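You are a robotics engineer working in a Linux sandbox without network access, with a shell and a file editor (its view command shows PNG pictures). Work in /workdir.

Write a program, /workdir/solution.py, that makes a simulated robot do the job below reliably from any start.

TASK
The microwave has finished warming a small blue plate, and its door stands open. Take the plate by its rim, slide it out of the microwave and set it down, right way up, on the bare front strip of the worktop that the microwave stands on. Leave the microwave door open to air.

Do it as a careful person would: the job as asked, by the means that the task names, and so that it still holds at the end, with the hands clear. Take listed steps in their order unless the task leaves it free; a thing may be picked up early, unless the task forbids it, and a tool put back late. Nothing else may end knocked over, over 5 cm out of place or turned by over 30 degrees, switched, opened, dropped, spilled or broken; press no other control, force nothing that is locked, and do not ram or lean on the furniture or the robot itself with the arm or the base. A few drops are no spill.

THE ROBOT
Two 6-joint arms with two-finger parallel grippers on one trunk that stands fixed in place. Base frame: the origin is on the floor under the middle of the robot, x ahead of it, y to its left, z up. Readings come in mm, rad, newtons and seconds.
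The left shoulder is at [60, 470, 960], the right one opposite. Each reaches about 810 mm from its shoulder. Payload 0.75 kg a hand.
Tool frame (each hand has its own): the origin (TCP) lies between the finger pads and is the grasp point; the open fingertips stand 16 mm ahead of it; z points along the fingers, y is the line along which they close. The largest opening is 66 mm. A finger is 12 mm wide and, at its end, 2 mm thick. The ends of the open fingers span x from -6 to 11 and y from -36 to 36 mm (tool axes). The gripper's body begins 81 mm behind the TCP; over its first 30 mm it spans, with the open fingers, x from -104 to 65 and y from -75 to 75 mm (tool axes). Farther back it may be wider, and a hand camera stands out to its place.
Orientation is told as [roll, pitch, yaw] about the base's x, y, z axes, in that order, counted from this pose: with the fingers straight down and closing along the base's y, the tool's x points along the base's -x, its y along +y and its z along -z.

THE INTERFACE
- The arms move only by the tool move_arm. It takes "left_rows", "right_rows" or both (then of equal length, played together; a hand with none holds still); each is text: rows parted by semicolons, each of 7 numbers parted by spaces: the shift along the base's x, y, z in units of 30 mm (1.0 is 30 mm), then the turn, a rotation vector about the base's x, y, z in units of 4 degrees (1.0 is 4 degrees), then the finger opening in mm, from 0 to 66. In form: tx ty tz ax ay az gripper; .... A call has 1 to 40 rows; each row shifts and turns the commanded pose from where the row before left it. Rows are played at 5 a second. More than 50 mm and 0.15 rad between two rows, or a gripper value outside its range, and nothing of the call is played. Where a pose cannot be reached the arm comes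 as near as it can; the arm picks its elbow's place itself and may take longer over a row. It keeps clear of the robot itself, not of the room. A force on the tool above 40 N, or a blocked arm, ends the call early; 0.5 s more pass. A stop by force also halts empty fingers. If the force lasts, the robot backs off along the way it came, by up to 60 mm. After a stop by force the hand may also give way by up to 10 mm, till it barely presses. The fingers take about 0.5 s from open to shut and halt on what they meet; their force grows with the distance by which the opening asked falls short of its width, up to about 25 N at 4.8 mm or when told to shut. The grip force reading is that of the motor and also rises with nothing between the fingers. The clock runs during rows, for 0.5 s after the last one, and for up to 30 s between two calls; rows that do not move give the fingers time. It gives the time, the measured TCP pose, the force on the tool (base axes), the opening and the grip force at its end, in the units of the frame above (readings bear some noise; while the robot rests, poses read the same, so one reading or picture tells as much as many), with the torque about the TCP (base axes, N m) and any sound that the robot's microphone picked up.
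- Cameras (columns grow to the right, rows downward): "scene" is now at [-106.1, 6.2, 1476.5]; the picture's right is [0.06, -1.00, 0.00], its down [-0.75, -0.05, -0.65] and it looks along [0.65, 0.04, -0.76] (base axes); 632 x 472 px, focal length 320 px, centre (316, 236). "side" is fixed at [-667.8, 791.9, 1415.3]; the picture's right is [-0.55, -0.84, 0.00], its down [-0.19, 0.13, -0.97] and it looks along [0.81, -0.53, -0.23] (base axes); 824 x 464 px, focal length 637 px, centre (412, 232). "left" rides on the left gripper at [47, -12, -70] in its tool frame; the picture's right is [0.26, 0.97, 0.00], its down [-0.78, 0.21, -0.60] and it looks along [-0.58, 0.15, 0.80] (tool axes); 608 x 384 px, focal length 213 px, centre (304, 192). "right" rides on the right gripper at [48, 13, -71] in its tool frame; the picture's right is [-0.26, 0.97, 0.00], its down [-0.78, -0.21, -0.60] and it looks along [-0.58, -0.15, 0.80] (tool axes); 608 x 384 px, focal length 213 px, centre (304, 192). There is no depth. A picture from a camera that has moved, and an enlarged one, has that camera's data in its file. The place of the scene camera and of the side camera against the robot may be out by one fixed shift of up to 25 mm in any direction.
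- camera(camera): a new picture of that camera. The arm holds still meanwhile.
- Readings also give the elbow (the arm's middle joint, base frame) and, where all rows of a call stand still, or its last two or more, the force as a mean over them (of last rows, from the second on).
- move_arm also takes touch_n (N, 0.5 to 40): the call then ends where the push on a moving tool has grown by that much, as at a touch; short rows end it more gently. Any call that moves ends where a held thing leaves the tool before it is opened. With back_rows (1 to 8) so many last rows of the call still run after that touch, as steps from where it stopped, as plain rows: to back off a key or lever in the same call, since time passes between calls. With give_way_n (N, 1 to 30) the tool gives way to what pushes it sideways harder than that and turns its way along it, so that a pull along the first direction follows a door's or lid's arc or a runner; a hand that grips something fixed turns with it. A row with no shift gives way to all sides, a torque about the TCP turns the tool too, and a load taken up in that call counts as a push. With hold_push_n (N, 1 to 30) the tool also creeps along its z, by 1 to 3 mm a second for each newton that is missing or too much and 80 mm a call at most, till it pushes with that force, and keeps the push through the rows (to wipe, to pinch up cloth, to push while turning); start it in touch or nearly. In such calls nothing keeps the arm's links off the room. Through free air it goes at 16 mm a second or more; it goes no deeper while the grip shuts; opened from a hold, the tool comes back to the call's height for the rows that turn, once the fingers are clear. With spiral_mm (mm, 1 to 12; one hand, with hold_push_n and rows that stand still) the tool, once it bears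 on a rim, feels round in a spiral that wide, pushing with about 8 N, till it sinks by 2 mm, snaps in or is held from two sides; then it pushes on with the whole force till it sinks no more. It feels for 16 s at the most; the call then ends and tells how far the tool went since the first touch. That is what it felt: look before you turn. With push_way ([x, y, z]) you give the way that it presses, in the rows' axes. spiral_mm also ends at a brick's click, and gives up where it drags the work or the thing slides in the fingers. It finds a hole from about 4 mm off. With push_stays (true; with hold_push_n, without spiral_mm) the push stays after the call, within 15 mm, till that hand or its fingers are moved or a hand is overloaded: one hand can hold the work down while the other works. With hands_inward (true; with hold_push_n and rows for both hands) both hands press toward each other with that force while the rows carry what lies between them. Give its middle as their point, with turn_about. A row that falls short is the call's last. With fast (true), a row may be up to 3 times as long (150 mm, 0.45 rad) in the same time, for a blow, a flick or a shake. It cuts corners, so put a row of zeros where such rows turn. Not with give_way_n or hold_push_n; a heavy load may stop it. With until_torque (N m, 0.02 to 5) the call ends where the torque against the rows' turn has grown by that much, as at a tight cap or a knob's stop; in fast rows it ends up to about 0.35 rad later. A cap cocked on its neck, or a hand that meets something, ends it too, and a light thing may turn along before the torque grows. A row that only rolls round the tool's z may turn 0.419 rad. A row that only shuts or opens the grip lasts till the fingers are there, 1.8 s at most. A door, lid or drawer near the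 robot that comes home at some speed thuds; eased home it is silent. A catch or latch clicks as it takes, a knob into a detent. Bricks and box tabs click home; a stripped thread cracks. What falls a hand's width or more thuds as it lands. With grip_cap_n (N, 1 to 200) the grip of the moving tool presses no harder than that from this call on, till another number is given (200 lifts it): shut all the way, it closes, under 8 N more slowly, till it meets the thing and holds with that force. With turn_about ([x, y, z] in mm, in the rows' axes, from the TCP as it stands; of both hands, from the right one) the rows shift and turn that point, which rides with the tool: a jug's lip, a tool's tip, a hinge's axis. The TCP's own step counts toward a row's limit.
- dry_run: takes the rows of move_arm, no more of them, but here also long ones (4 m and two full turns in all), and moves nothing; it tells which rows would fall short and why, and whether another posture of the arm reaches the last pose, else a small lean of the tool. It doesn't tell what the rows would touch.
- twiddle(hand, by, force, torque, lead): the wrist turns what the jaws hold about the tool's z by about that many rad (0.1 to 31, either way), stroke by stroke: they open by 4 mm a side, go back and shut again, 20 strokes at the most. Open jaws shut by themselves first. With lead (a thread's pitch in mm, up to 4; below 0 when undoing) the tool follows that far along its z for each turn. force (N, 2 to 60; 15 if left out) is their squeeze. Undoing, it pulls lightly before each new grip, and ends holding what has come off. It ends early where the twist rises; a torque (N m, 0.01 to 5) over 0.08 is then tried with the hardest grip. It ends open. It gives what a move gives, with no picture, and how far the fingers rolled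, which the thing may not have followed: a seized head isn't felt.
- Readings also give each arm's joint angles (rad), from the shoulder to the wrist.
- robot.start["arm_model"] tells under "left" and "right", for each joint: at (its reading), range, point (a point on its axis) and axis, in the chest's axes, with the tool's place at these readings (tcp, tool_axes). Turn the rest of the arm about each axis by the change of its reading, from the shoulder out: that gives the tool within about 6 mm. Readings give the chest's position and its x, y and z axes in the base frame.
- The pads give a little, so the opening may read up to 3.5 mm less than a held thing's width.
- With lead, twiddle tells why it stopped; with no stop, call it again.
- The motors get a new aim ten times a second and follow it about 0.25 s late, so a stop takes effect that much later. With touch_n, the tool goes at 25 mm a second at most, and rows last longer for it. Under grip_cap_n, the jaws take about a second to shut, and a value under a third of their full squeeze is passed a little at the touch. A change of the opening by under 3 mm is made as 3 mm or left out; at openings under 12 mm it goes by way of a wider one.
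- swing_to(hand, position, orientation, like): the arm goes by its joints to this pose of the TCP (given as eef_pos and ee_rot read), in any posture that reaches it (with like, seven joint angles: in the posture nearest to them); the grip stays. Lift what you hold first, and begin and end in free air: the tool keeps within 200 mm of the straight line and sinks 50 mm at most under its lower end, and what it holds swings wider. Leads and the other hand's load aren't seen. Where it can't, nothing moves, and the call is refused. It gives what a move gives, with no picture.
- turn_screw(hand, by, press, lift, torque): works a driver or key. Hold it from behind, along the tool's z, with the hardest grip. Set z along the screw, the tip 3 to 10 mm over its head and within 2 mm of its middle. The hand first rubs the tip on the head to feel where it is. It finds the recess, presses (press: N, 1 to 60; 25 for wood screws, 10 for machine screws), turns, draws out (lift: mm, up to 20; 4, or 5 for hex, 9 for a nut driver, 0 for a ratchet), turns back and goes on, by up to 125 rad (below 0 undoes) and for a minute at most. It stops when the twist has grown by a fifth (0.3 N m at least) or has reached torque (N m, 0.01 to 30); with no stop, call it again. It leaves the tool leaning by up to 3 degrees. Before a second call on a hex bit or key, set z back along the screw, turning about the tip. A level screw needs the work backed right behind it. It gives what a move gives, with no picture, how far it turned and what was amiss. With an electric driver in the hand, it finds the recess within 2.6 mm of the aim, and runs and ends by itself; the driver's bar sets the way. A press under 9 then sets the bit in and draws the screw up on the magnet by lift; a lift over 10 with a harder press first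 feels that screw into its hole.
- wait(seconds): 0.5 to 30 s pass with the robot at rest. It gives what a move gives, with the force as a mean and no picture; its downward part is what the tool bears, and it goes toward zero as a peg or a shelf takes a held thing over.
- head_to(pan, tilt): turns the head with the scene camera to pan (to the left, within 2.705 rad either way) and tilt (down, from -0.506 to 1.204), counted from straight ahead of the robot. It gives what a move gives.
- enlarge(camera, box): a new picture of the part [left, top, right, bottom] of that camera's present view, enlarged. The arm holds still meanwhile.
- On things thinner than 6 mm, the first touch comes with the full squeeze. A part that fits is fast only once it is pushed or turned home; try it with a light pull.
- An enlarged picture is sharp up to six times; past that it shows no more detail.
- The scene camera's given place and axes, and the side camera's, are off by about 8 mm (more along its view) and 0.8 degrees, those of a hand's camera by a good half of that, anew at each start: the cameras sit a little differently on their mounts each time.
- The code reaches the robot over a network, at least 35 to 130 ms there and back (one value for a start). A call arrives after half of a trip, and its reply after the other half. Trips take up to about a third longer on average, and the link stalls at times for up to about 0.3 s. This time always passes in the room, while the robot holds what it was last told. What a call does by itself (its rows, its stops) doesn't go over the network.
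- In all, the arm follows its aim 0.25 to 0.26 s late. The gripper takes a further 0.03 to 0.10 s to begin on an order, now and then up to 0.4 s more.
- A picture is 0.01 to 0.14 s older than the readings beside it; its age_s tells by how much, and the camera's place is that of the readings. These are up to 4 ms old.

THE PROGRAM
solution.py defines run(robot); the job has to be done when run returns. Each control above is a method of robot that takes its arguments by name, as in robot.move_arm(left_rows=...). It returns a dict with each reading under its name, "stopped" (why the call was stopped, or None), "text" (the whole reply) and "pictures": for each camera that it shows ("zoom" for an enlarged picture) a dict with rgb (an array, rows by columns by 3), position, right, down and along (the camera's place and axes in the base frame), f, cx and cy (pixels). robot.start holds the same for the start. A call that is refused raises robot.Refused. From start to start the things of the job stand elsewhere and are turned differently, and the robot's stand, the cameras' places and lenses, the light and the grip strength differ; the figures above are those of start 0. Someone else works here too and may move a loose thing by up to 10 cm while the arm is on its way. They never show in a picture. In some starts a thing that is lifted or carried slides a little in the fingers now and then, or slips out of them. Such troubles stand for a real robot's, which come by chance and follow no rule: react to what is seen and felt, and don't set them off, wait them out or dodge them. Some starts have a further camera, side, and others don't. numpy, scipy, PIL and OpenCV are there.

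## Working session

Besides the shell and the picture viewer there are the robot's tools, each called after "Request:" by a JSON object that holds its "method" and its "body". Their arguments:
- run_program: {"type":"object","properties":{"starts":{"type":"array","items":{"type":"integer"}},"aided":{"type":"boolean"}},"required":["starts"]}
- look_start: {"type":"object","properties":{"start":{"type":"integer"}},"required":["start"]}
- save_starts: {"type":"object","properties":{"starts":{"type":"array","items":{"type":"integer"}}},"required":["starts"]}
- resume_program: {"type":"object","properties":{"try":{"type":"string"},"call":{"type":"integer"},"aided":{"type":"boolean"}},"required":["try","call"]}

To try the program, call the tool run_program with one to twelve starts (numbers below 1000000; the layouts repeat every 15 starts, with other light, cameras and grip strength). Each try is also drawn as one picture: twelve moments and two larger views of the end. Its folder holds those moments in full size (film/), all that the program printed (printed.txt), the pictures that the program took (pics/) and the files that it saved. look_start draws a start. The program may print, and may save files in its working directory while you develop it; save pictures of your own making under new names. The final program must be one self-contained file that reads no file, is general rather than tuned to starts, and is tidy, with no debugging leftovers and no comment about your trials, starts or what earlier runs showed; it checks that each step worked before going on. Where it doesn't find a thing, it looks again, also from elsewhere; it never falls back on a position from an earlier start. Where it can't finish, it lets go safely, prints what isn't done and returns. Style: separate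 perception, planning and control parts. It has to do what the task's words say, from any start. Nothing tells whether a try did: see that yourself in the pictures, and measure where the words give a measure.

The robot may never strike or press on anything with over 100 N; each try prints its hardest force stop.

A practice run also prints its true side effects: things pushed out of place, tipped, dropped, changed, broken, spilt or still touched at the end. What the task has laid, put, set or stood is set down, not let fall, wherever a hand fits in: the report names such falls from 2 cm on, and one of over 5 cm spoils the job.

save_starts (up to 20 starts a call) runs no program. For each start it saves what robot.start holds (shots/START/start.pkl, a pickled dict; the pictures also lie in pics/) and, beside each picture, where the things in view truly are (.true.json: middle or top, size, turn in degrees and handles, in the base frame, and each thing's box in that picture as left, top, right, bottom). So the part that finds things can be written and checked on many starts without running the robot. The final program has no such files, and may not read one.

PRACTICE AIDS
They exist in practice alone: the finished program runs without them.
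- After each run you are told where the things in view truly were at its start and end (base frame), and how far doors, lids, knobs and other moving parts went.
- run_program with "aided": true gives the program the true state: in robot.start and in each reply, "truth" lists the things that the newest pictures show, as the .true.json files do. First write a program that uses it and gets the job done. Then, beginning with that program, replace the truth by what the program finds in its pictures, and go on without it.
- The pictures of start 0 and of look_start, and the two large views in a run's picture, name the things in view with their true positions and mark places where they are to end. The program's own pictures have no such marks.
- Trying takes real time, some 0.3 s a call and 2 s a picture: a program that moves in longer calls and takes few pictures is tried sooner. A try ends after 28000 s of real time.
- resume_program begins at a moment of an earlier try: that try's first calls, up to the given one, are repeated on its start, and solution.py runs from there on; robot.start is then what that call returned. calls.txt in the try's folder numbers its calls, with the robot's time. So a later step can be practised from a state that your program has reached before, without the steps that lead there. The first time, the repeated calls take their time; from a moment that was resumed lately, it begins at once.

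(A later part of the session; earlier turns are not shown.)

Request:
{"method": "run_program", "body": {"starts": [311,13,0], "aided": true}}

```text
start 311: the program ran to its end; ended at 24 s after 18 calls; force stops 2, the hardest at 40 N; side effects: none; picture: runs/041_start311/film.png
truly, at the start (base frame, mm): side plate middle [675.0, 394.0, 964.0], turned -27.0 degrees; left worktop top [430.0, -600.0, 900.0], turned -90.0 degrees; soda maker head middle [399.0, -314.0, 1221.0], slid to 0.6 (shut 0.0, open 78.0); soda bottle middle [390.0, -314.0, 1010.0], turned -90.0 degrees; microwave door middle [298.0, 601.0, 1051.0], turned to 99.9 degrees (shut 0.0, open 100.0); soda maker middle [440.0, -314.0, 1085.0], turned -90.0 degrees; slice of bread middle [409.0, -109.0, 921.0]; bread board middle [410.0, -109.0, 907.0], turned -90.0 degrees; soda maker gas button middle [502.0, -314.0, 1273.0], slid to -0.0 (shut 0.0, open 3.0); sponge middle [400.0, 700.0, 916.0]; milk jug middle [420.0, -470.0, 950.0], turned -90.0 degrees; toaster browning dial middle [572.0, -144.0, 938.0], turned to 100.0 degrees (shut 0.0, open 250.0); toaster cancel button middle [575.0, -84.0, 938.0], slid to -0.0 (shut 0.0, open 2.0); microwave turntable middle [678.0, 388.0, 948.0], turned to -0.0 degrees (shut 0.0, open 90.0); microwave time dial middle [473.0, 152.0, 1057.0], turned to 0.0 degrees (shut 0.0, open 330.0); toaster lever middle [681.0, -114.0, 1026.0], slid to -0.0 (shut 0.0, open 76.0)
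truly, at the end (base frame, mm): side plate middle [675.0, 394.0, 964.0], turned -27.0 degrees; left worktop top [430.0, -600.0, 900.0], turned -90.0 degrees; soda maker head middle [399.0, -314.0, 1221.0], slid to 0.6 (shut 0.0, open 78.0); soda bottle middle [390.0, -314.0, 1010.0], turned -90.0 degrees; soda maker middle [440.0, -314.0, 1085.0], turned -90.0 degrees; microwave door middle [297.0, 576.0, 1051.0], turned to 92.1 degrees (shut 0.0, open 100.0); slice of bread middle [409.0, -109.0, 921.0]; bread board middle [410.0, -109.0, 907.0], turned -90.0 degrees; soda maker gas button middle [502.0, -314.0, 1273.0], slid to -0.0 (shut 0.0, open 3.0); milk jug middle [420.0, -470.0, 950.0], turned -90.0 degrees; toaster browning dial middle [572.0, -144.0, 938.0], turned to 100.0 degrees (shut 0.0, open 250.0); toaster cancel button middle [575.0, -84.0, 938.0], slid to -0.0 (shut 0.0, open 2.0); microwave time dial middle [473.0, 152.0, 1057.0], turned to 0.0 degrees (shut 0.0, open 330.0); toaster lever middle [681.0, -114.0, 1026.0], slid to -0.0 (shut 0.0, open 76.0); microwave start button middle [482.0, 130.0, 949.0], slid to -0.0 (shut 0.0, open 2.0); sponge middle [400.0, 700.0, 916.0]
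truly, parts that move: soda maker head slides from 0 (shut) to 78 (open) mm: 0.6 at the start, 0.6 to 0.6 on the way, 0.6 at the end; microwave door turns from 0 (shut) to 100 (open) degrees: 99.9 at the start, 92.1 to 99.9 on the way, 92.1 at the end; soda maker gas button slides from 0 (shut) to 3 (open) mm: -0 at the start, -0 to -0 on the way, -0 at the end; toaster browning dial turns from 0 (shut) to 250 (open) degrees: 100 at the start, 100 to 100 on the way, 100 at the end; toaster cancel button slides from 0 (shut) to 2 (open) mm: -0 at the start, -0 to -0 on the way, -0 at the end; microwave turntable turns from 0 (shut) to 90 (open) degrees: -0 at the start, -0 to -0 on the way, -0 at the end; microwave time dial turns from 0 (shut) to 330 (open) degrees: 0 at the start, 0 to 0 on the way, 0 at the end; toaster lever slides from 0 (shut) to 76 (open) mm: -0 at the start, -0 to -0 on the way, -0 at the end
Setback: the arm was stopped: stopped in row 2 (left hand): the force on the tool passed its limit at 40 N (the readings are from after the stop); the commanded pose is now the measured one
Setback: the arm was stopped: stopped in row 2 (left hand): the force on the tool passed its limit at 40 N (the readings are from after the stop); the commanded pose is now the measured one
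Done: setting the plate on the worktop.
Done: taking the hand clear.

start 13: the program ran to its end; ended at 14 s after 7 calls; force stops 1, the hardest at 40 N; side effects: none; picture: runs/041_start13/film.png
truly, at the start (base frame, mm): side plate middle [729.0, 416.0, 964.0], turned -175.0 degrees; left worktop top [480.0, -600.0, 900.0], turned -90.0 degrees; microwave door middle [347.0, 601.0, 1051.0], turned to 99.7 degrees (shut 0.0, open 100.0); soda maker head middle [449.0, -280.0, 1221.0], slid to 0.5 (shut 0.0, open 78.0); soda bottle middle [440.0, -280.0, 1010.0], turned -90.0 degrees; soda maker middle [490.0, -280.0, 1085.0], turned -90.0 degrees; slice of bread middle [459.0, -75.0, 921.0]; bread board middle [460.0, -75.0, 907.0], turned -90.0 degrees; soda maker gas button middle [552.0, -280.0, 1273.0], slid to -0.0 (shut 0.0, open 3.0); sponge middle [450.0, 700.0, 916.0]; milk jug middle [470.0, -470.0, 950.0], turned -90.0 degrees; toaster browning dial middle [622.0, -110.0, 938.0], turned to 100.0 degrees (shut 0.0, open 250.0); toaster cancel button middle [625.0, -50.0, 938.0], slid to -0.0 (shut 0.0, open 2.0); microwave time dial middle [523.0, 152.0, 1057.0], turned to 0.0 degrees (shut 0.0, open 330.0); microwave start button middle [532.0, 130.0, 949.0], slid to -0.0 (shut 0.0, open 2.0)
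truly, at the end (base frame, mm): side plate middle [729.0, 416.0, 964.0], turned -175.0 degrees; left worktop top [480.0, -600.0, 900.0], turned -90.0 degrees; soda maker head middle [449.0, -280.0, 1221.0], slid to 0.5 (shut 0.0, open 78.0); soda bottle middle [440.0, -280.0, 1010.0], turned -90.0 degrees; soda maker middle [490.0, -280.0, 1085.0], turned -90.0 degrees; microwave door middle [348.0, 602.0, 1051.0], turned to 100.0 degrees (shut 0.0, open 100.0); slice of bread middle [459.0, -75.0, 921.0]; bread board middle [460.0, -75.0, 907.0], turned -90.0 degrees; soda maker gas button middle [552.0, -280.0, 1273.0], slid to -0.0 (shut 0.0, open 3.0); milk jug middle [470.0, -470.0, 950.0], turned -90.0 degrees; toaster browning dial middle [622.0, -110.0, 938.0], turned to 100.0 degrees (shut 0.0, open 250.0); toaster cancel button middle [625.0, -50.0, 938.0], slid to -0.0 (shut 0.0, open 2.0); microwave time dial middle [523.0, 152.0, 1057.0], turned to 0.0 degrees (shut 0.0, open 330.0); microwave start button middle [532.0, 130.0, 949.0], slid to -0.0 (shut 0.0, open 2.0)
truly, parts that move: microwave door turns from 0 (shut) to 100 (open) degrees: 99.7 at the start, 99.5 to 100 on the way, 100 at the end; soda maker head slides from 0 (shut) to 78 (open) mm: 0.5 at the start, 0.5 to 0.5 on the way, 0.5 at the end; soda maker gas button slides from 0 (shut) to 3 (open) mm: -0 at the start, -0 to -0 on the way, -0 at the end; toaster browning dial turns from 0 (shut) to 250 (open) degrees: 100 at the start, 100 to 100 on the way, 100 at the end; toaster cancel button slides from 0 (shut) to 2 (open) mm: -0 at the start, -0 to -0 on the way, -0 at the end; microwave time dial turns from 0 (shut) to 330 (open) degrees: 0 at the start, 0 to 0 on the way, 0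 at the end; microwave start button slides from 0 (shut) to 2 (open) mm: -0 at the start, -0 to -0 on the way, -0 at the end
Setback: the arm was stopped: stopped in row 2 (left hand): the force on the tool passed its limit at 40 N (the readings are from after the stop); the commanded pose is now the measured one
Done: setting the plate on the worktop.
Done: taking the hand clear.

start 0: the program ran to its end; ended at 10 s after 4 calls; force stops 0; side effects: none; picture: runs/041_start0/film.png
truly, at the start (base frame, mm): side plate middle [718.0, 475.0, 964.0], turned 171.0 degrees; left worktop top [480.0, -550.0, 900.0], turned -90.0 degrees; microwave door middle [348.0, 652.0, 1051.0], turned to 100.0 degrees (shut 0.0, open 100.0); soda maker head middle [449.0, -290.0, 1220.0], slid to 1.8 (shut 0.0, open 78.0); soda bottle middle [440.0, -290.0, 1010.0], turned -90.0 degrees; slice of bread middle [459.0, -85.0, 921.0]; soda maker middle [490.0, -290.0, 1085.0], turned -90.0 degrees; bread board middle [460.0, -85.0, 907.0], turned -90.0 degrees; soda maker gas button middle [552.0, -290.0, 1273.0], slid to -0.0 (shut 0.0, open 3.0); milk jug middle [470.0, -420.0, 950.0], turned -90.0 degrees; sponge middle [450.0, 750.0, 916.0]; toaster browning dial middle [622.0, -120.0, 938.0], turned to 100.0 degrees (shut 0.0, open 250.0); toaster cancel button middle [625.0, -60.0, 938.0], slid to -0.0 (shut 0.0, open 2.0); microwave time dial middle [523.0, 202.0, 1057.0], turned to 0.0 degrees (shut 0.0, open 330.0); toaster lever middle [731.0, -90.0, 1026.0], slid to -0.0 (shut 0.0, open 76.0)
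truly, at the end (base frame, mm): side plate middle [718.0, 475.0, 964.0], turned 171.0 degrees; left worktop top [480.0, -550.0, 900.0], turned -90.0 degrees; soda maker head middle [449.0, -290.0, 1220.0], slid to 1.8 (shut 0.0, open 78.0); soda bottle middle [440.0, -290.0, 1010.0], turned -90.0 degrees; slice of bread middle [459.0, -85.0, 921.0]; soda maker middle [490.0, -290.0, 1085.0], turned -90.0 degrees; bread board middle [460.0, -85.0, 907.0], turned -90.0 degrees; microwave door middle [348.0, 652.0, 1051.0], turned to 100.0 degrees (shut 0.0, open 100.0); soda maker gas button middle [552.0, -290.0, 1273.0], slid to -0.0 (shut 0.0, open 3.0); milk jug middle [470.0, -420.0, 950.0], turned -90.0 degrees; toaster browning dial middle [622.0, -120.0, 938.0], turned to 100.0 degrees (shut 0.0, open 250.0); toaster cancel button middle [625.0, -60.0, 938.0], slid to -0.0 (shut 0.0, open 2.0); microwave time dial middle [523.0, 202.0, 1057.0], turned to 0.0 degrees (shut 0.0, open 330.0); toaster lever middle [731.0, -90.0, 1026.0], slid to -0.0 (shut 0.0, open 76.0)
truly, parts that move: microwave door turns from 0 (shut) to 100 (open) degrees: 100 at the start, 100 to 100 on the way, 100 at the end; soda maker head slides from 0 (shut) to 78 (open) mm: 1.8 at the start, 1.8 to 1.8 on the way, 1.8 at the end; soda maker gas button slides from 0 (shut) to 3 (open) mm: -0 at the start, -0 to -0 on the way, -0 at the end; toaster browning dial turns from 0 (shut) to 250 (open) degrees: 100 at the start, 100 to 100 on the way, 100 at the end; toaster cancel button slides from 0 (shut) to 2 (open) mm: -0 at the start, -0 to -0 on the way, -0 at the end; microwave time dial turns from 0 (shut) to 330 (open) degrees: 0 at the start, 0 to 0 on the way, 0 at the end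; toaster lever slides from 0 (shut) to 76 (open) mm: -0 at the start, -0 to -0 on the way, -0 at the end
Done: setting the plate on the worktop.
Done: taking the hand clear.
```

```bash
cd /workdir && for s in 311 13 0; do echo == $s; grep move $(ls -d runs/*_start$s | tail -1)/trace.txt | head -n -2 | sed 's/TRUE.*//; s/stops so far.*//; s/  */ /g' | cut -c1-110 | head -40; done
```

```text
== 311
1 move 2 [ 435.8 525.3 1197.3 7.9 61.8 -20.8] F [-22 -5 -31] g 63.8 0 q [0.0, 1.44] 
2 move 1 [ 432.8 526.5 1195.9 9.1 61.2 -19.9] F [14 2 12] g 65.5 0 q [-0.01, 1.43] 
3 move 2 [ 434.6 527. 1196.8 6.7 61.6 -20.7] F [-22 -9 -23] g 63.4 0 q [0.02, 1.44] 
4 move 1 [ 433.6 525.7 1196. 8.9 61.1 -20.1] F [12 2 12] g 65.5 0 q [-0.0, 1.43] 
5 move 2 [ 433. 525.7 1196.4 8.3 61. -20.2] F [12 0 -9] g 65.8 0 q [0.0, 1.43] 
6 move 1 [ 433.5 525.7 1195.6 8.7 61. -20. ] F [-4 -2 7] g 65.3 0 q [-0.0, 1.42] 
7 move 2 [ 437.6 523.5 1197.6 6.8 62. -21.4] F [ 4 -2 9] g 64.3 0 q [0.01, 1.45] stopped in row 2 (left hand):
8 move 2 [ 439.7 521.2 1198. 7.7 62.3 -21.5] F [-22 2 -26] g 64.8 0 q [0.0, 1.46] 
9 move 1 [ 436.8 523.1 1197.1 7.7 61.8 -20.9] F [12 -1 14] g 65.5 0 q [0.0, 1.45] 
10 move 2 [ 439.8 522. 1198.5 5.7 62.9 -21.7] F [ 5 -2 10] g 64.6 0 q [0.02, 1.48] stopped in row 2 (left hand
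11 move 2 [ 440.7 522.4 1199.5 4.1 63.3 -22. ] F [-24 -10 -26] g 63.4 0 q [0.04, 1.49] 
12 move 1 [ 440.3 524.5 1200.3 6.7 62.5 -21.6] F [15 5 15] g 66.0 1 q [0.02, 1.48] 
13 move 2 [ 435.1 523. 1206.7 6.1 61.9 -22.3] F [13 1 9] g 65.8 0 q [0.02, 1.48] 
14 move 2 [ 433.7 522.8 1211.3 6.1 62.6 -21.8] F [-12 -4 -15] g 65.8 0 q [0.02, 1.52] 
15 move 2 [ 435.8 523.4 1219.8 5.9 62.7 -21.7] F [-13 -4 -15] g 65.8 0 q [0.02, 1.55] 
16 move 6 [ 432. 524.1 1257.8 7. 46.7 -33. ] F [12 3 13] g 65.8 0 q [0.02, 1.3] 
== 13
1 move 2 [ 379.7 545.4 1198.7 -7.8 64.1 -23.3] F [2 0 7] g 64.5 0 q [0.21, 1.56] stopped in row 2 (left hand):
2 move 2 [ 380.4 549.3 1200.9 -8.6 64.5 -23.2] F [-10 -5 -11] g 65.4 0 q [0.22, 1.58] 
3 move 2 [ 382.1 552.5 1210.1 -7.4 64.1 -23.3] F [-10 -6 -15] g 65.7 0 q [0.22, 1.6] 
4 move 2 [ 383. 553. 1218.4 -7.5 64.1 -23.3] F [-10 -5 -16] g 65.7 0 q [0.22, 1.63] 
5 move 6 [ 378.7 552.7 1258.7 0.2 48.4 -33.2] F [11 2 15] g 65.7 0 q [0.27, 1.41] 
== 0
1 move 2 [ 273.1 645. 1224.6 -141.8 88.3 1.3] F [-10 -8 -17] g 65.9 0 q [-0.0, 2.16] 
2 move 6 [ 271.6 643.5 1256.3 39.9 76.2 -10.6] F [ 7 8 15] g 65.9 0 q [-0.0, 2.0] 
```

```bash
cd /workdir && cat mk.sh && cat ed.py && wc -l src/*.py && cat src/d_ctrl.py
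```

```text
#!/bin/sh
cd /workdir; cat src/*.py "$@" > solution.py; python3 -c "import solution"
def sub(p,*pairs):
    s=open(p).read()
    for a,b in pairs:
        if isinstance(a,tuple):
            i=s.index(a[0]);j=s.index(a[1],i) if a[1] else len(s);s=s[:i]+b+s[j:]
        else:
            assert a in s,a; s=s.replace(a,b)
    open(p,'w').write(s)
   81 src/a_head.py
  178 src/b_perc.py
  237 src/c_plan.py
  443 src/d_ctrl.py
  939 total
# -------------------------------------------------------------------------------------- control

SHUT = 1.2              # the fingers read less than this with nothing between them
CLEAR_HEIGHT = 140.0    # a hand this far over the worktop passes above the plate


class Arm:
    """Moves the left arm to poses as its readings tell them."""

    # Friction holds a joint until its aim leads it by this much.
    DEAD_BAND = np.radians([0.12, 0.95, 0.0, 0.4, 0.0, 0.0, 0.0])

    def __init__(self, robot):
        self.robot, self.reading = robot, robot.start
        self.kinematics = Kinematics(robot.start)
        self.asked_opening = min(self.opening, 66)
        self.lead = np.zeros(7)

    @property
    def pose(self):
        axes = Rotation.from_euler("xyz", self.reading["left_ee_rot"]).as_matrix() @ np.diag([-1, 1, -1])
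        return frame(self.reading["left_eef_pos"], axes)

    @property
    def joints(self):
        return self.kinematics.solve(self.pose, np.array(self.reading["left_joint angles"]))

    @property
    def opening(self):
        return self.reading["left_opening"]

    @property
    def wrist_room(self):
        """How much farther the wrist can bend down (rad)."""
        return self.kinematics.limits[1, 5] - self.joints[5]

    @staticmethod
    def row(start, end, opening):
        shift, rotation = difference(start, end)
        return " ".join(f"{value:.4f}" for value in (*shift / 30, *rotation / 4, opening))

    def reaches(self, poses):
        """Whether the arm gets through these poses at ease and without meeting the robot itself."""
        if not all(self.kinematics.at_ease(pose) for pose in poses):
            return False
        rows = [self.row(start, end, self.asked_opening) for start, end in zip([self.pose, *poses], poses)]
        return "fall short" not in self.robot.dry_run(left_rows=";".join(rows))["text"]

    def follow(self, poses, openings=None, **options):
        """One row for each pose, with the aim of each joint set ahead by its dead band."""
        openings = np.broadcast_to(self.asked_opening if openings is None else openings, len(poses))
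        joints, rows = self.joints, []

        def aim(pose):
            return self.kinematics.pose(joints + self.lead) @ inv(self.kinematics.pose(joints)) @ pose

        last = aim(self.pose)
        for pose, opening in zip(poses, openings):
            before, joints = joints, self.kinematics.solve(pose, joints)
            self.lead = np.clip(self.lead + 10 * (joints - before), -self.DEAD_BAND, self.DEAD_BAND)
            for target in between(last, aim(pose), 45, 8):
                rows.append(self.row(last, target, opening))
                last = target
        self.asked_opening = openings[-1]
        for first in range(0, len(rows), 40):
            self.accept(self.robot.move_arm(left_rows=";".join(rows[first:first + 40]), **options))

    def accept(self, reading):
        self.reading = reading
        if reading["stopped"]:
            self.lead = np.zeros(7)
            raise Setback(f"the arm was stopped: {reading['stopped']}")

    def go(self, target, step=20.0, within=2.0, opening=None):
        """Straight to the target, step mm a row, and again while the soft joints leave it short."""
        for _ in range(4):
            self.follow(between(self.pose, target, step, step / 4), opening)
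            if near(self.pose, target, within, within / 2):
                return
            if not near(self.pose, target, 30, 8):
                break
        if not near(self.pose, target, within + 5, within / 2 + 2):
            raise Setback("the arm did not get to its aim")

    def nudge(self, shift):
        """A short move upward that is taken back if something holds the hand. Tells whether it rose."""
        start = self.pose
        try:
            self.follow(between(start, moved(start, shift), 6, 1))
            if self.pose[2, 3] - start[2, 3] > shift[2] / 3:
                return True
            self.follow([moved(self.pose, np.negative(shift))])
        except Setback as setback:
            print(f"Setback: {setback}")
        return False

    def bend(self, joints, opening=None):
        start = self.joints
        count = int(abs(joints - start).max() / 0.09) + 1
        self.follow([self.kinematics.pose(q) for q in np.linspace(start, joints, count + 1)[1:]], opening)

    def swing(self, target, like):
        """By the joints, for a way on which the wrist bends over to its other side."""
        angles = Rotation.from_matrix(target[:3, :3] @ np.diag([-1, 1, -1])).as_euler("xyz")
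        before = self.joints
        self.accept(self.robot.swing_to(hand="left", position=target[:3, 3].tolist(),
                                        orientation=angles.tolist(), like=like.tolist()))
        self.lead = np.sign(self.joints - before) * self.DEAD_BAND
        if not near(self.pose, target, 30, 8):
            raise Setback("the arm did not get to its aim")

    def grip(self, *openings):
        self.follow([self.pose] * len(openings), openings)


class Job:
    """Runs the steps. Poses are in the oven frame."""

    RAISED = np.array([-0.15, -0.55, 0.0, 1.28, 0.0, 1.92, 1.57])
    HAND_SPREAD = (25, 25, 18, 3, 3)    # how far the hand may be from its reading (mm, degrees)

    def __init__(self, robot):
        self.robot, self.arm = robot, Arm(robot)
        self.oven = self.planner = self.plate = self.hold = self.fingers = None
        self.scene_to_oven = self.overview = None
        self.misreading = (np.zeros(3), np.zeros(3))

    # Where the hand is: its reading, less the error that the cameras last showed.

    def as_read(self, hand):
        return moved(self.oven @ hand, *self.misreading)

    def hand(self):
        return inv(self.oven) @ moved(self.arm.pose, *np.negative(self.misreading))

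    def hand_is_at(self, hand):
        self.misreading = difference(self.oven @ hand, self.arm.pose)

    def in_reach(self, *hands):
        return self.arm.reaches([self.as_read(hand) for hand in hands])

    def go(self, hand, **how):
        self.arm.go(self.as_read(hand), **how)

    def holds_plate(self):
        return self.hold is not None and self.arm.opening > SHUT

    # Looking.

    def close_view(self, point, radius):
        reply = self.robot.enlarge(camera="scene", box=self.overview.box_round(np.array(point), radius))
        return View(reply["pictures"]["zoom"], self.scene_to_oven)

    def hand_view(self):
        """The hand camera's view. The fingers in it tell how the camera sits on its mount."""
        picture = self.robot.camera(camera="left")["pictures"]["left"]
        to_tool = inv(self.arm.pose)
        fingers = find_fingers(View(picture, to_tool), self.arm.opening)
        if fingers is not None:
            self.fingers = fingers
        if self.fingers is not None:
            to_tool = inv(self.fingers) @ to_tool
        return View(picture, self.hand() @ to_tool)

    def locate_oven(self):
        """Finds the microwave and the worktop before it in the head camera's present view."""
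        picture = self.robot.camera(camera="scene")["pictures"]["scene"]
        self.overview, self.scene_to_oven = View(picture), np.eye(4)
        ahead = frame((self.overview.pose @ frame((0, 0, 950)))[:3, 3])
        oven = find_oven(self.overview, ahead, (120, 180, 50, 0.5, 0.5, 5), 7)
        if oven is not None:
            view = self.close_view((oven @ frame((0, -60, 150)))[:3, 3], 340)
            oven = find_oven(view, oven, (20, 20, 20, 1, 1, 2), 8)
        if oven is None:
            return False
        self.overview, self.scene_to_oven = View(picture, inv(oven)), inv(oven)
        strip = self.close_view((-150, -50, 0), 340)
        edge = find_worktop_edge(strip)
        if edge is None:
            return False
        self.oven = level(oven[:3, 3], heading(oven[:3, 0]))
        shoulder = (inv(self.oven) @ frame(self.arm.kinematics.shoulder))[:3, 3]
        self.planner = Planner(self.in_reach, shoulder, edge, find_clutter(strip, edge))
        return True

    def looks_for_plate(self):
        """Yields what each look finds: close ones of the head camera, wider ones, the hand camera's."""
        places = resting_places(*(TURNTABLE_MIDDLE[:2] if self.plate is None else self.plate[:2, 3]))
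        for radius in (180, 280):
            for guess, spread in places:
                yield find_plate(self.close_view(guess[:3, 3], radius), guess, spread)
        view = self.hand_view()
        for guess, spread in places:
            yield find_plate(view, guess, np.maximum(spread, self.HAND_SPREAD))

    def locate_plate(self):
        seen = next((plate for plate in self.looks_for_plate() if plate is not None), None)
        if seen is not None:
            self.plate = seen
        return seen is not None

    def locate_hand(self):
        """Ties the hand to the plate by the hand camera."""
        seen = find_plate(self.hand_view(), self.plate, self.HAND_SPREAD)
        if seen is not None:
            self.hand_is_at(self.plate @ inv(seen) @ self.hand())
        return seen is not None

    def locate_held_plate(self):
        """Finds how the plate now sits in the fingers."""
        if not self.holds_plate():
            raise Setback("the plate left the fingers")
        self.plate = self.hand() @ inv(self.hold)
        seen = find_plate(self.close_view(self.plate[:3, 3], 140), self.plate, (10, 8, 8, 3, 5))
        if seen is not None:
            self.plate, self.hold = seen, inv(seen) @ self.hand()
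        return seen is not None

    def survey(self):
        """Turns the head until microwave, worktop and plate are found."""
        for pan, dip in ((0.5, 0.65), (0.75, 0.6), (0.25, 0.7), (0.55, 0.45), (0.0, 0.6), (1.0, 0.7)):
            self.robot.head_to(pan=pan, tilt=dip)
            if self.locate_oven() and self.locate_plate():
                return
        raise Setback("the open microwave with the plate was not found")

    def search_plate(self):
        """While the plate is not found, the hand gets out of the way and looks from other places."""
        if self.locate_plate():
            return
        for lookout in self.planner.lookouts(self.plate):
            self.lift_hand(CLEAR_HEIGHT)
            self.go(lookout, within=15)
            if self.locate_plate():
                return
        raise Setback("the plate was not found")

    # Acting.

    def loosen_hand(self):
        """Feels the first bit of the way up. A finger that is caught is drawn out aslant, first to
        the side where the door has its stop and cannot come along."""
        shifts = (0, 0, 9), (0, 7, 6), (-7, 0, 6), (7, 0, 6), (0, -7, 6)
        height = self.arm.pose[2, 3] + 20
        for _ in range(15):
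            if self.arm.pose[2, 3] > height or self.arm.wrist_room < 0.05:
                return
            for shift in shifts:
                if self.arm.nudge(shift):
                    break
        raise Setback("the hand is caught")

    def free_hand(self):
        """Lifts the hand above the door, which it may straddle or touch. Once it is loose, it leans
        and draws in as far as wrist and elbow need."""
        for _ in range(5):
            self.loosen_hand()
            start = self.arm.pose
            outward = (start[:3, 3] - self.arm.kinematics.shoulder) * (1, 1, 0)
            reach, rise = norm(outward), max(1255 - start[2, 3], 20)
            shift = (0, 0, rise) - outward / reach * max(reach - 400, 0)
            lean = np.cross(outward / reach, (0, 0, 11 + 0.15 * rise))
            try:
                return self.arm.go(moved(start, shift, lean), step=12, within=15)
            except Setback as setback:
                print(f"Setback: {setback}")
        raise Setback("the hand could not be raised")

    def raise_arm(self):
        """Up and out of the head camera's way; it turns sideways only once it is high."""
        self.free_hand()
        upright = self.RAISED.copy()
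        upright[[0, 6]] = self.arm.joints[[0, 6]]
        self.arm.bend(upright)
        self.arm.bend(self.RAISED, 40)

    def lift_hand(self, height, opening=None):
        hand = self.hand()
        self.go(moved(hand, (0, 0, max(height - hand[2, 3], 0))), within=15, opening=opening)

    def come_down(self):
        high, low = (self.as_read(pose) for pose in self.planner.way_down(self.plate))
        joints = self.arm.kinematics.solve(low, WRIST_UP)
        self.arm.bend(np.r_[joints[0], self.RAISED[1:]])
        self.arm.go(high, step=25, within=20)
        self.arm.swing(low, joints)

    def approach(self):
        """Comes up to the rim, until a new look shows the plate still where the hand aimed."""
        self.locate_hand()
        grasp = self.planner.grasp(self.plate)
        back, up = (75, 30) if self.fingers is None else (55, 25)
        for _ in range(8):
            self.go(grasp_pose(self.plate, grasp, back, up), step=15, opening=grasp.opening)
            before = self.plate
            if not self.locate_plate():
                raise Setback("the plate was lost from sight")
            if not near(before, self.plate, 5, 3):
                grasp = self.planner.grasp(self.plate)
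            if not self.locate_hand() or self.fingers is None:
                back, up = (55, 25) if back != 55 else (45, 45)
            elif near(self.hand(), grasp_pose(self.plate, grasp, 42, 8), 7, 3):
                return grasp
            else:
                back, up = 42, 8
        raise Setback("the hand could not be lined up with the rim")

    def pick(self):
        grasp = self.approach()
        target = grasp_pose(self.plate, grasp)
        self.go(grasp_pose(self.plate, grasp, 18, 3), step=8, within=2.5, opening=grasp.opening)
        self.go(target, step=6, within=2.0)
        misreading = self.misreading
        if self.locate_hand() and not near(self.hand(), target, 9, 4):
            self.misreading = misreading
            raise Setback("the plate moved away from the fingers")
        self.arm.grip(*np.arange(grasp.opening - 6, 12, -6), 0, 0, 0)
        if not SHUT < self.arm.opening < 12:
            raise Setback("the fingers missed the rim")
        self.plate, self.hold = self.hand() @ inv(HOLD), HOLD

    def carry(self, way):
        hands = [self.arm.pose]
        for plate in way:
            hands += between(hands[-1], self.as_read(plate @ self.hold), 20, 3)
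        self.arm.follow(hands[1:])
        return self.locate_held_plate()

    def touch_down(self, gap, doubt):
        """Lowers the hand by gap, give or take doubt, the last part in small steps until something
        holds it back. Gives by how much it then lags."""
        lowest, lag = self.arm.pose[2, 3] - gap - doubt, 0.0
        if gap > doubt + 10:
            self.arm.go(moved(self.arm.pose, (0, 0, doubt + 7 - gap)), step=6, within=4)
        while lag < 3 and self.arm.pose[2, 3] - lag > lowest:
            before = self.arm.pose
            self.arm.follow([moved(before, (0, 0, -3))])
            lag = max(0.0, lag + self.arm.pose[2, 3] - before[2, 3] + 2.4)
        return lag

    def set_down(self, doubt):
        """The hand eases off before it opens, to leave the lower finger room."""
        lying = frame((*self.plate[:2, 3], self.hand()[2, 3] - self.hold[2, 3]))
        lag = self.touch_down(gap_under(lying), doubt)
        self.arm.follow([moved(self.arm.pose, (0, 0, lag + 3))])
        self.hold = None
        self.arm.grip(15, 15, 15)

    def bring_out(self, most_slide):
        """Each leg is planned for how the plate then sits in the fingers. If it has slid by the
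        front of the turntable, it is set down there to be taken anew."""
        spot = self.planner.place(self.plate, self.hold)
        self.carry(self.planner.way_out(self.plate, spot, self.hold)[:1])
        inside = list(filter(on_turntable, self.planner.way_out(self.plate, spot, self.hold)))
        if inside and self.slide() < most_slide:
            self.carry(inside)
        if inside and self.slide() >= most_slide:
            self.set_down(doubt=TURNTABLE_LIP)
            raise Setback("the plate slid in the fingers")
        to_sill = list(filter(in_cavity, self.planner.way_out(self.plate, spot, self.hold)))
        if to_sill:
            self.carry(to_sill)
        spot = self.planner.place(spot, self.hold)
        seen = self.carry(self.planner.way_out(self.plate, spot, self.hold))
        self.set_down(doubt=0 if seen else 15)

    def slide(self):
        return norm(self.hold[:2, 3]) - norm(HOLD[:2, 3])

    def drag_off_sill(self):
        """The near rim of a leaning plate lies on the worktop, where no finger gets under it."""
        hand, shift = self.planner.drag(self.plate)
        above = moved(hand, (0, 0, 70))
        self.lift_hand(above[2, 3], opening=0)
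        self.go(above, within=4)
        if self.touch_down(70, doubt=18) < 3:
            raise Setback("the fingertips did not feel the plate")
        start = self.arm.pose
        self.arm.follow(between(start, moved(start, shift), 5, 1), hold_push_n=6, push_way=[0, 0, -1])
        self.arm.go(moved(self.arm.pose, (0, 0, 45)), step=6, within=15)

    def draw_off(self):
        """Takes the empty hand away from the plate, if it is there."""
        if self.hold is not None:
            self.plate, self.hold = self.hand() @ inv(self.hold), None
        if SHUT < self.arm.opening < 14:
            self.arm.grip(15, 15, 15)
        offset = self.hand()[:3, 3] - self.plate[:3, 3]
        if norm(offset[:2]) < PLATE_RADIUS + 20 and offset[2] < 50:
            off, up = self.planner.retreat(self.hand())
            self.go(off, step=8, within=12, opening=np.clip(self.arm.opening, 0, 66))
            self.go(up, within=15)

    def plate_is_placed(self):
        lies_flat = abs(self.plate[2, 3] - PLATE_HEIGHT) < 6 and tilt(self.plate) < 4
        return lies_flat and self.planner.on_strip(self.plate)

    def attempt(self, most_slide):
        """Does what comes next in the state found. Tells whether the plate was seen in its place."""
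        if self.holds_plate():
            self.locate_held_plate()
        else:
            self.draw_off()
            self.search_plate()
            if self.plate_is_placed():
                return True
            if leans_on_sill(self.plate):
                self.drag_off_sill()
                return False
            self.pick()
        self.bring_out(most_slide)
        return False

    def do(self):
        self.raise_arm()
        self.survey()
        self.come_down()
        for count in range(12):
            try:
                if self.attempt(most_slide=7 + 2 * count):
                    return
            except (Setback, self.robot.Refused) as setback:
                print(f"Setback: {setback}")
        raise Setback("too many attempts failed")

    def leave(self):
        """Ends with the hand empty and clear."""
        if self.holds_plate():
            self.locate_held_plate()
            self.set_down(doubt=20)
        if self.plate is not None:
            self.draw_off()
            self.lift_hand(CLEAR_HEIGHT)


def run(robot):
    job = Job(robot)
    for step, aim in ((job.do, "setting the plate on the worktop"), (job.leave, "taking the hand clear")):
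        try:
            step()
            print(f"Done: {aim}.")
        except (Setback, robot.Refused) as reason:
            print(f"NOT done: {aim} ({reason}).")
```

```bash
cd /workdir && cat src/xlift.py 2>/dev/null || cat xlift.py; cat src/wrap.py 2>/dev/null || cat wrap.py; ls
```

```text
def do(self): self.raise_arm()
Job.do=do


# ---- development wrapper
import pickle as _pk, traceback as _tb, time as _time
np.set_printoptions(precision=1,suppress=True,linewidth=200)
_LOG=[];_TXT=[];_JOB=[]
def _say(*a): _TXT.append(' '.join(str(x) for x in a))
def _ypr(H): return np.r_[H[:3,3],heading(H[:3,2]),-np.degrees(np.arcsin(H[2,2])),np.degrees(np.arcsin(H[2,0]))]
def _pl(P): return np.r_[P[:3,3],np.degrees(P[:2,2])]
class _W:
    def __init__(s,r):
        s.r=r;s.start=r.start;s.Refused=r.Refused;_LOG.append(('start',r.start));s.O=None;s.tr(r.start)
    def tr(s,r):
        for t in r.get('truth',[]):
            if t['name']=='left worktop': s.O=np.array([t['top'][0]+80,t['top'][1]+988,900.])
        for t in r.get('truth',[]):
            if t['name']=='side plate' and s.O is not None: return 'TRUE %s %s'%(np.array(t['centre'])+[0,0,12]-s.O,t.get('tilt'))
        return ''
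    def __getattr__(s,n):
        def f(**k):
            r=getattr(s.r,n)(**k);_LOG.append((n,r))
            if 'left_eef_pos' in r:
                H=frame(r['left_eef_pos'],Rotation.from_euler('xyz',r['left_ee_rot']).as_matrix()@np.diag([-1,1,-1]))
                j=_JOB[0] if _JOB else None
                if j and j.planner: H=inv(j.oven)@moved(H,*np.negative(j.misreading))
                extra=[l for l in r['text'].split('\n') if not l.startswith(('left_','right_','chest','head','clock','left joints allow','truth'))]
                _say(len(_LOG)-1,n[:4],k.get('left_rows','').count(';')+1,_ypr(H),'F',np.round(r['left_ft_force']).astype(int),'g',r['left_opening'],round(r['left_finger_force']),'q',np.round(r['left_joint angles'][4:6],2).tolist(),r['stopped'] or '',' '.join(extra)[:200],s.tr(r))
            elif n=='dry_run': _say(len(_LOG)-1,'dry',r['text'][:110])
            else: s.t=s.tr(r)
            return r
        return f
_fit=Outline.fit;_find=Outline.find;_FITS=[]
def _fit1(s,*a):
    r=_fit(s,*a);_FITS.append(r);return r
def _fit2(s,view,guess,spread,*a,**k):
    _FITS.clear();out=_find(s,view,guess,spread,*a,**k)
    r=max(_FITS,key=lambda fit: fit[2].sum() - 0.6 * fit[1].sum())
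    _fit2.q='q %.2f/%.2f'%(r[2].sum()/max(1,r[1].sum()),r[2].mean());_LOG[-1][1].setdefault('fits',[]).append((view.pose,guess,np.array(spread,float),r[0],view.project(apply(r[0],s.points)),r[1],r[2]));return out
Outline.fit=_fit1;Outline.find=_fit2
def _hook(cls,n,after):
    o=getattr(cls,n)
    def f(s,*a,**k):
        if after is None: _say('>>',n)
        try: r=o(s,*a,**k)
        except Setback as e: _say('!!',n,e);raise
        if after: _say('  ',len(_LOG)-1,n,*after(s,r))
        return r
    setattr(cls,n,f)
_hook(Job,'__init__',lambda s,r:[_JOB.insert(0,s)])
_hook(Job,'survey',lambda s,r:[s.oven[:3,3],round(s.planner.edge),len(s.planner.clutter),s.planner.clutter[abs(s.planner.clutter[:,1]+10)<150][::20].tolist()])
_hook(Job,'locate_plate',lambda s,r:[r and _pl(s.plate),_fit2.q,s.robot.t])
_hook(Job,'locate_held_plate',lambda s,r:[r,_pl(s.plate),_fit2.q,'hold',_ypr(s.hold),s.robot.t])
_hook(Job,'locate_hand',lambda s,r:[r,_ypr(s.hand()),_fit2.q,'mis',np.r_[s.misreading],'fing',None if s.fingers is None else s.fingers[:3,3],s.robot.t])
_hook(Planner,'grasp',lambda s,r:[np.array(r)])
_hook(Planner,'place',lambda s,r:[r[:3,3],round(heading(r[:3,0]))])
for _n in ('set_down','drag_off_sill'): _hook(Job,_n,None)
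_run=run
def run(robot):
    t=_time.process_time()
    try: _run(_W(robot))
    except Exception: _say(_tb.format_exc());print(_tb.format_exc()[-300:])
    finally:
        _say('cpu',round(_time.process_time()-t,1));_pk.dump(_LOG,open('log.pkl','wb'));open('trace.txt','w').write('\n'.join(_TXT)+'\n')
cal.py
cal2.py
data.py
dev.py
e1.py
e2.py
ed.py
final_candidate.py
lib0.py
lib1.py
mk.sh
mont.py
odd.py
pics
rel.py
replay.py
rimfit0.py
runs
shots
show.py
solution.py
src
src_bak21
src_bak23
src_bak30
src_bak33
start0
stress.py
summ.py
t.py
t1.py
t2.py
t3.py
util.py
wrap.py
x13.py
xblind.py
xdiag.py
xdrop.py
xfall.py
xlift.py
xslip.py
```

```bash
cd /workdir && cat src/a_head.py src/b_perc.py
```

```text
"""Takes a plate by its rim out of an open microwave and sets it on the worktop in front of it.

Lengths are in mm and poses are 4 x 4 matrices. Besides the base and tool frames there are:
  oven   origin on the worktop under the middle of the opening, x into the cavity, z up;
  plate  origin in the middle of the rim's upper edge, z up.
The head camera tells where the plate is in the oven frame, the hand camera where it is against
the fingers. Only these relative measures are exact enough to move by.
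"""
from collections import namedtuple

import cv2
import numpy as np
from numpy.linalg import inv, norm
from scipy import ndimage
from scipy.spatial.transform import Rotation

PLATE_RADIUS, PLATE_HEIGHT, PLATE_EDGE, FOOT_RADIUS = 90.7, 24.0, 2.2, 48.0
TURNTABLE_MIDDLE, TURNTABLE_RADIUS, TURNTABLE_LIP = np.array([169.0, 0.0, 52.0]), 151.4, 6.6
WORKTOP_THICKNESS = 40.0


class Setback(Exception):
    """A step did not work."""


# ------------------------------------------------------------------------------------- geometry

def frame(position=(0, 0, 0), axes=np.eye(3)):
    pose = np.zeros(np.shape(position)[:-1] + (4, 4))
    pose[..., :3, :3], pose[..., :3, 3], pose[..., 3, 3] = axes, position, 1
    return pose


def turn(degrees):
    return Rotation.from_rotvec(degrees, degrees=True).as_matrix()


def apply(pose, points):
    return points @ np.swapaxes(pose[..., :3, :3], -1, -2) + pose[..., None, :3, 3]


def moved(pose, shift=(0, 0, 0), degrees=(0, 0, 0)):
    """The pose shifted along, and turned in place about, the axes that it is given in."""
    return frame(pose[:3, 3] + shift, turn(degrees) @ pose[:3, :3])


def difference(start, end):
    """The shift and the turn (degrees) with which moved() takes start to end."""
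    rotation = Rotation.from_matrix(end[:3, :3] @ start[:3, :3].T)
    return end[:3, 3] - start[:3, 3], rotation.as_rotvec(degrees=True)


def near(one, other, mm, degrees):
    shift, rotation = difference(one, other)
    return norm(shift) < mm and norm(rotation) < degrees


def between(start, end, mm, degrees):
    """Poses on the straight way from start (left out) to end, at most a given step apart."""
    shift, rotation = difference(start, end)
    count = int(max(norm(shift) / mm, norm(rotation) / degrees)) + 1
    return [moved(start, shift * k / count, rotation * k / count) for k in range(1, count + 1)]


def tilt(pose):
    return np.degrees(np.arccos(np.clip(pose[2, 2], -1, 1)))


def heading(direction):
    return np.degrees(np.arctan2(direction[1], direction[0]))


def level(position, yaw):
    return frame(position, turn((0, 0, yaw)))


def ring(radius, height=0.0, count=36):
    angle = np.linspace(0, 2 * np.pi, count, endpoint=False)
    return np.c_[radius * np.cos(angle), radius * np.sin(angle), np.full(count, height)]


# ----------------------------------------------------------------------------------- perception

LIGHT, BLUE = 0, 1


class View:
    """A picture as two maps, lightness and blueness, with its camera's pose in a chosen frame."""

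    def __init__(self, picture, from_base=np.eye(4)):
        axes = np.array([picture[name] for name in ("right", "down", "along")], float).T
        self.pose = from_base @ frame(picture["position"], axes)
        self.f = picture["f"]
        self.centre = np.array([picture["cx"], picture["cy"]]) - 0.5
        self.rgb = cv2.GaussianBlur(np.asarray(picture["rgb"], np.float32), (0, 0), 0.8)
        self.size = np.array(self.rgb.shape[1::-1])
        self.maps = np.stack([np.log(self.rgb.mean(2) + 40), (self.rgb[..., 2] - self.rgb[..., 0]) / 140])

    def project(self, points):
        local = (points - self.pose[:3, 3]) @ self.pose[:3, :3]
        return self.centre + self.f * local[..., :2] / np.maximum(local[..., 2:], 1.0)

    def at_height(self, pixels, height):
        rays = np.c_[(pixels - self.centre) / self.f, np.ones(len(pixels))] @ self.pose[:3, :3].T
        return self.pose[:3, 3] + rays * (height - self.pose[2, 3]) / rays[:, 2:]

    def contains(self, pixels):
        return ((pixels >= 2) & (pixels <= self.size - 3)).all(-1)

    def index(self, pixels):
        whole = np.clip(pixels + 0.5, 0, self.size - 1).astype(int)
        return whole[..., 1], whole[..., 0]

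    def lit(self, pixels):
        """Which pixels of a row of bright ones are not hidden by the black robot."""
        values = self.rgb[..., 2][self.index(pixels)]
        return values > np.clip(0.7 * np.median(values, axis=-1, keepdims=True), 60, 100)

    def edges(self, kinds, pixels, normals, reach):
        """Along each normal, where the map falls most steeply, and by how much."""
        steps = np.arange(-reach - 1, reach + 1.01, 0.125)
        scan = pixels[:, None] + steps[:, None] * normals[:, None]
        layer = np.broadcast_to(kinds[:, None], scan.shape[:2])
        values = ndimage.map_coordinates(self.maps, [layer, scan[..., 1], scan[..., 0]],
                                         order=1, mode="nearest")
        fall = ndimage.gaussian_filter1d(values[:, :-16] - values[:, 16:], 3, axis=1)
        return scan[np.arange(len(scan)), fall.argmax(1) + 8], fall.max(1)

    def box_round(self, point, radius):
        """A box to enlarge: of the picture's shape, inside it, and radius mm to either side."""
        depth = max((point - self.pose[:3, 3]) @ self.pose[:3, 2], 1.0)
        half = self.size * np.clip(radius * self.f / depth / self.size[0], 1 / 11, 1 / 2)
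        middle = np.clip(self.project(point), half, self.size - half)
        return [int(value) for value in np.r_[middle - half, middle + half]]


class Outline:
    """Edge points of a thing. Seen in a picture, the map is higher on the left of each curve."""

    def __init__(self, *curves):
        self.kinds = np.concatenate([np.full(len(points), kind) for kind, points in curves])
        self.points = np.concatenate([points for _, points in curves])
        self.tangents = np.concatenate([np.gradient(points, axis=0) for _, points in curves])

    def seen(self, view, pose, every=1):
        """The points in the picture, and their normals toward the lower side."""
        points = self.points[::every]
        pixels = view.project(apply(pose, points))
        along = view.project(apply(pose, points + 0.01 * self.tangents[::every])) - pixels
        return pixels, along[..., ::-1] * [-1, 1] / (norm(along, axis=-1, keepdims=True) + 1e-9)

    def search(self, view, guess, spread, widest):
        """Narrows down a cloud of poses by the contrast across the outline; yields each round's best."""
        random = np.random.default_rng(0)
        cloud = random.normal(size=(8000, 6))
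        every = len(self.points) // 40
        kinds = self.kinds[::every]
        for band in np.geomspace(widest, 2, 12):
            offsets = cloud * spread
            pixels, normals = self.seen(view, moved(guess, offsets[:, :3], offsets[:, 3:]), every)
            high, low = pixels - band * normals, pixels + band * normals
            contrast = view.maps[(kinds, *view.index(high))] - view.maps[(kinds, *view.index(low))]
            inside = view.contains(pixels)
            score = (np.clip(contrast, -0.1, 0.3) * inside * view.lit(high)).sum(1)
            score = score / np.maximum(inside.sum(1), len(kinds) / 2) - 0.001 * (cloud ** 2).sum(1)
            best = cloud[np.argsort(-score)[:50]]
            yield moved(guess, *np.split(best[0] * spread, 2))
            a, b, c = best[(len(best) * random.random((3, 800)) ** 2).astype(int)]
            jitter = random.normal(size=a.shape) * np.minimum(band / spread, 0.15)
            cloud = np.r_[best, a + (b - c) * random.random((len(a), 1)) ** 2 + jitter]

    def fit(self, view, pose, guess, spread):
        """Draws the outline onto the edges. Gives the pose, the points in sight, those on an edge."""
        for reach in (12, 8, 5, 3, 2.5):
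            pixels, normals = self.seen(view, pose)
            edges, fall = view.edges(self.kinds, pixels, normals, reach)
            in_sight = view.contains(pixels) & view.lit(pixels - 4 * normals)
            usable = in_sight & (fall > 0.025)

            def miss(poses):
                return ((view.project(apply(poses, self.points)) - edges) * normals).sum(-1)

            for scale in np.linspace(reach / 2, reach / 5, 5):
                error = miss(pose)
                slope = (miss(moved(pose, *np.hsplit(0.01 * np.eye(6), 2))) - error).T / 0.01
                weight = usable / (1 + (error / scale) ** 2) / (2 * scale)
                drift = np.concatenate(difference(guess, pose))
                step = np.linalg.lstsq(np.r_[slope * weight[:, None], np.diag(1 / spread)],
                                       -np.r_[error * weight, drift / spread], rcond=None)[0]
                pose = moved(pose, step[:3], step[3:])
        return pose, in_sight, usable & (abs(miss(pose)) < 1.3)

    def find(self, view, guess, spread, widest, least):
        """The thing's pose, or None unless the share least of its outline is found.

        spread tells how far it may lie from the guess (three mm, three degrees), widest how far
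        to either side of an edge (pixels) the contrast holds.
        """
        spread = np.array(spread, float)
        candidates = [guess, *self.search(view, guess, spread, widest)]
        pose, in_sight, found = max((self.fit(view, pose, guess, spread) for pose in candidates),
                                    key=lambda fit: fit[2].sum() - 0.6 * fit[1].sum())
        return pose if found.mean() > max(0.75 * in_sight.mean(), least) else None


def find_oven(view, guess, spread, widest):
    """The microwave, by the white frame of its opening, its black panel and its turntable."""
    lip = TURNTABLE_MIDDLE + ring(TURNTABLE_RADIUS, TURNTABLE_LIP, 60)[38::-1]
    outline = Outline((LIGHT, np.linspace((2.8, 160, 26.6), (2.8, -150, 26.6), 50)),
                      (LIGHT, np.linspace((-26, -184.3, 70), (-26, -184.3, 270), 40)),
                      (LIGHT, np.linspace((-26, -294.8, 270), (-26, -294.8, 120), 12)),
                      (LIGHT, np.linspace((-26, -195, 290.4), (-26, -285, 290.4), 15)),
                      (BLUE, np.linspace((2.8, 150, 270.7), (2.8, -140, 270.7), 35)),
                      (BLUE, np.linspace((2.8, 173, 90), (2.8, 173, 250), 20)),
                      (LIGHT, np.linspace((2.8, 188, 250), (2.8, 188, 60), 25)),
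                      (LIGHT, lip))
    return outline.find(view, guess, spread, widest, least=0.65)


def find_plate(view, guess, spread):
    """The plate, by its rim, which is bluer than all round it."""
    camera = (inv(guess) @ view.pose)[:3, 3]
    circle = ring(PLATE_RADIUS, count=1440)
    share = np.cumsum(norm(circle - camera, axis=1) ** -1.5)
    rim = circle[np.searchsorted(share, np.linspace(0, share[-1], 200, endpoint=False))]
    rim[:, 2] -= PLATE_EDGE * np.clip((rim @ camera - PLATE_RADIUS ** 2) / norm(camera) / 20 + 0.5, 0, 1)
    widest = np.clip(15 * view.f / norm(camera), 6, 20)
    return Outline((BLUE, rim)).find(view, guess, (*spread, 0.01), widest, least=0.3)


def find_fingers(view, opening):
    """The fingers, in a view given in the tool frame. They need a light ground behind them."""
    back, tip, inner = (np.linspace((12.1, 13.3, -8), (7.6, 3.85, 14), 16),
                        np.linspace((5.5, 0, 16), (-0.8, 0, 16), 8),
                        np.linspace((-2.8, 0.25, 14), (-17.1, 4.4, -24), 24))
    outline = Outline(*[(LIGHT, ((edge + [0, opening / 2, 0]) * [1, side, 1])[::-side])
                        for side in (-1, 1) for edge in (back, tip, inner)])
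    return outline.find(view, np.eye(4), (8, 6, 10, 0.4, 0.4, 0.4), 10, least=0.9)


def find_worktop_edge(view):
    """The oven frame's x of the worktop's front, from where the slab ends over the wood below."""
    front = Outline((BLUE, np.linspace((-250, 100, -WORKTOP_THICKNESS), (-250, -150, -WORKTOP_THICKNESS))))
    pixels, normals = front.seen(view, np.eye(4))
    edges, fall = view.edges(front.kinds, pixels, normals, 90)
    x = view.at_height(edges, -WORKTOP_THICKNESS)[:, 0]
    agreed = (abs(x - np.median(x)) < 6) & (fall > 0.08)
    return float(np.median(x)) if agreed.mean() > 0.5 else None


def find_clutter(view, edge):
    """Spots (x, y) of the worktop's front strip where a sharp outline shows that a thing lies."""
    spots = np.mgrid[edge + 15:-30:3, -300:200:3, 0:1].reshape(3, -1).T
    pixels = view.project(spots)
    smooth = ndimage.gaussian_filter(view.maps, (0, 1, 1))
    contrast = ndimage.morphological_gradient(smooth, size=(1, 5, 5)).max(0)
    return spots[(contrast[view.index(pixels)] > 0.3) | ~view.contains(pixels), :2]
```

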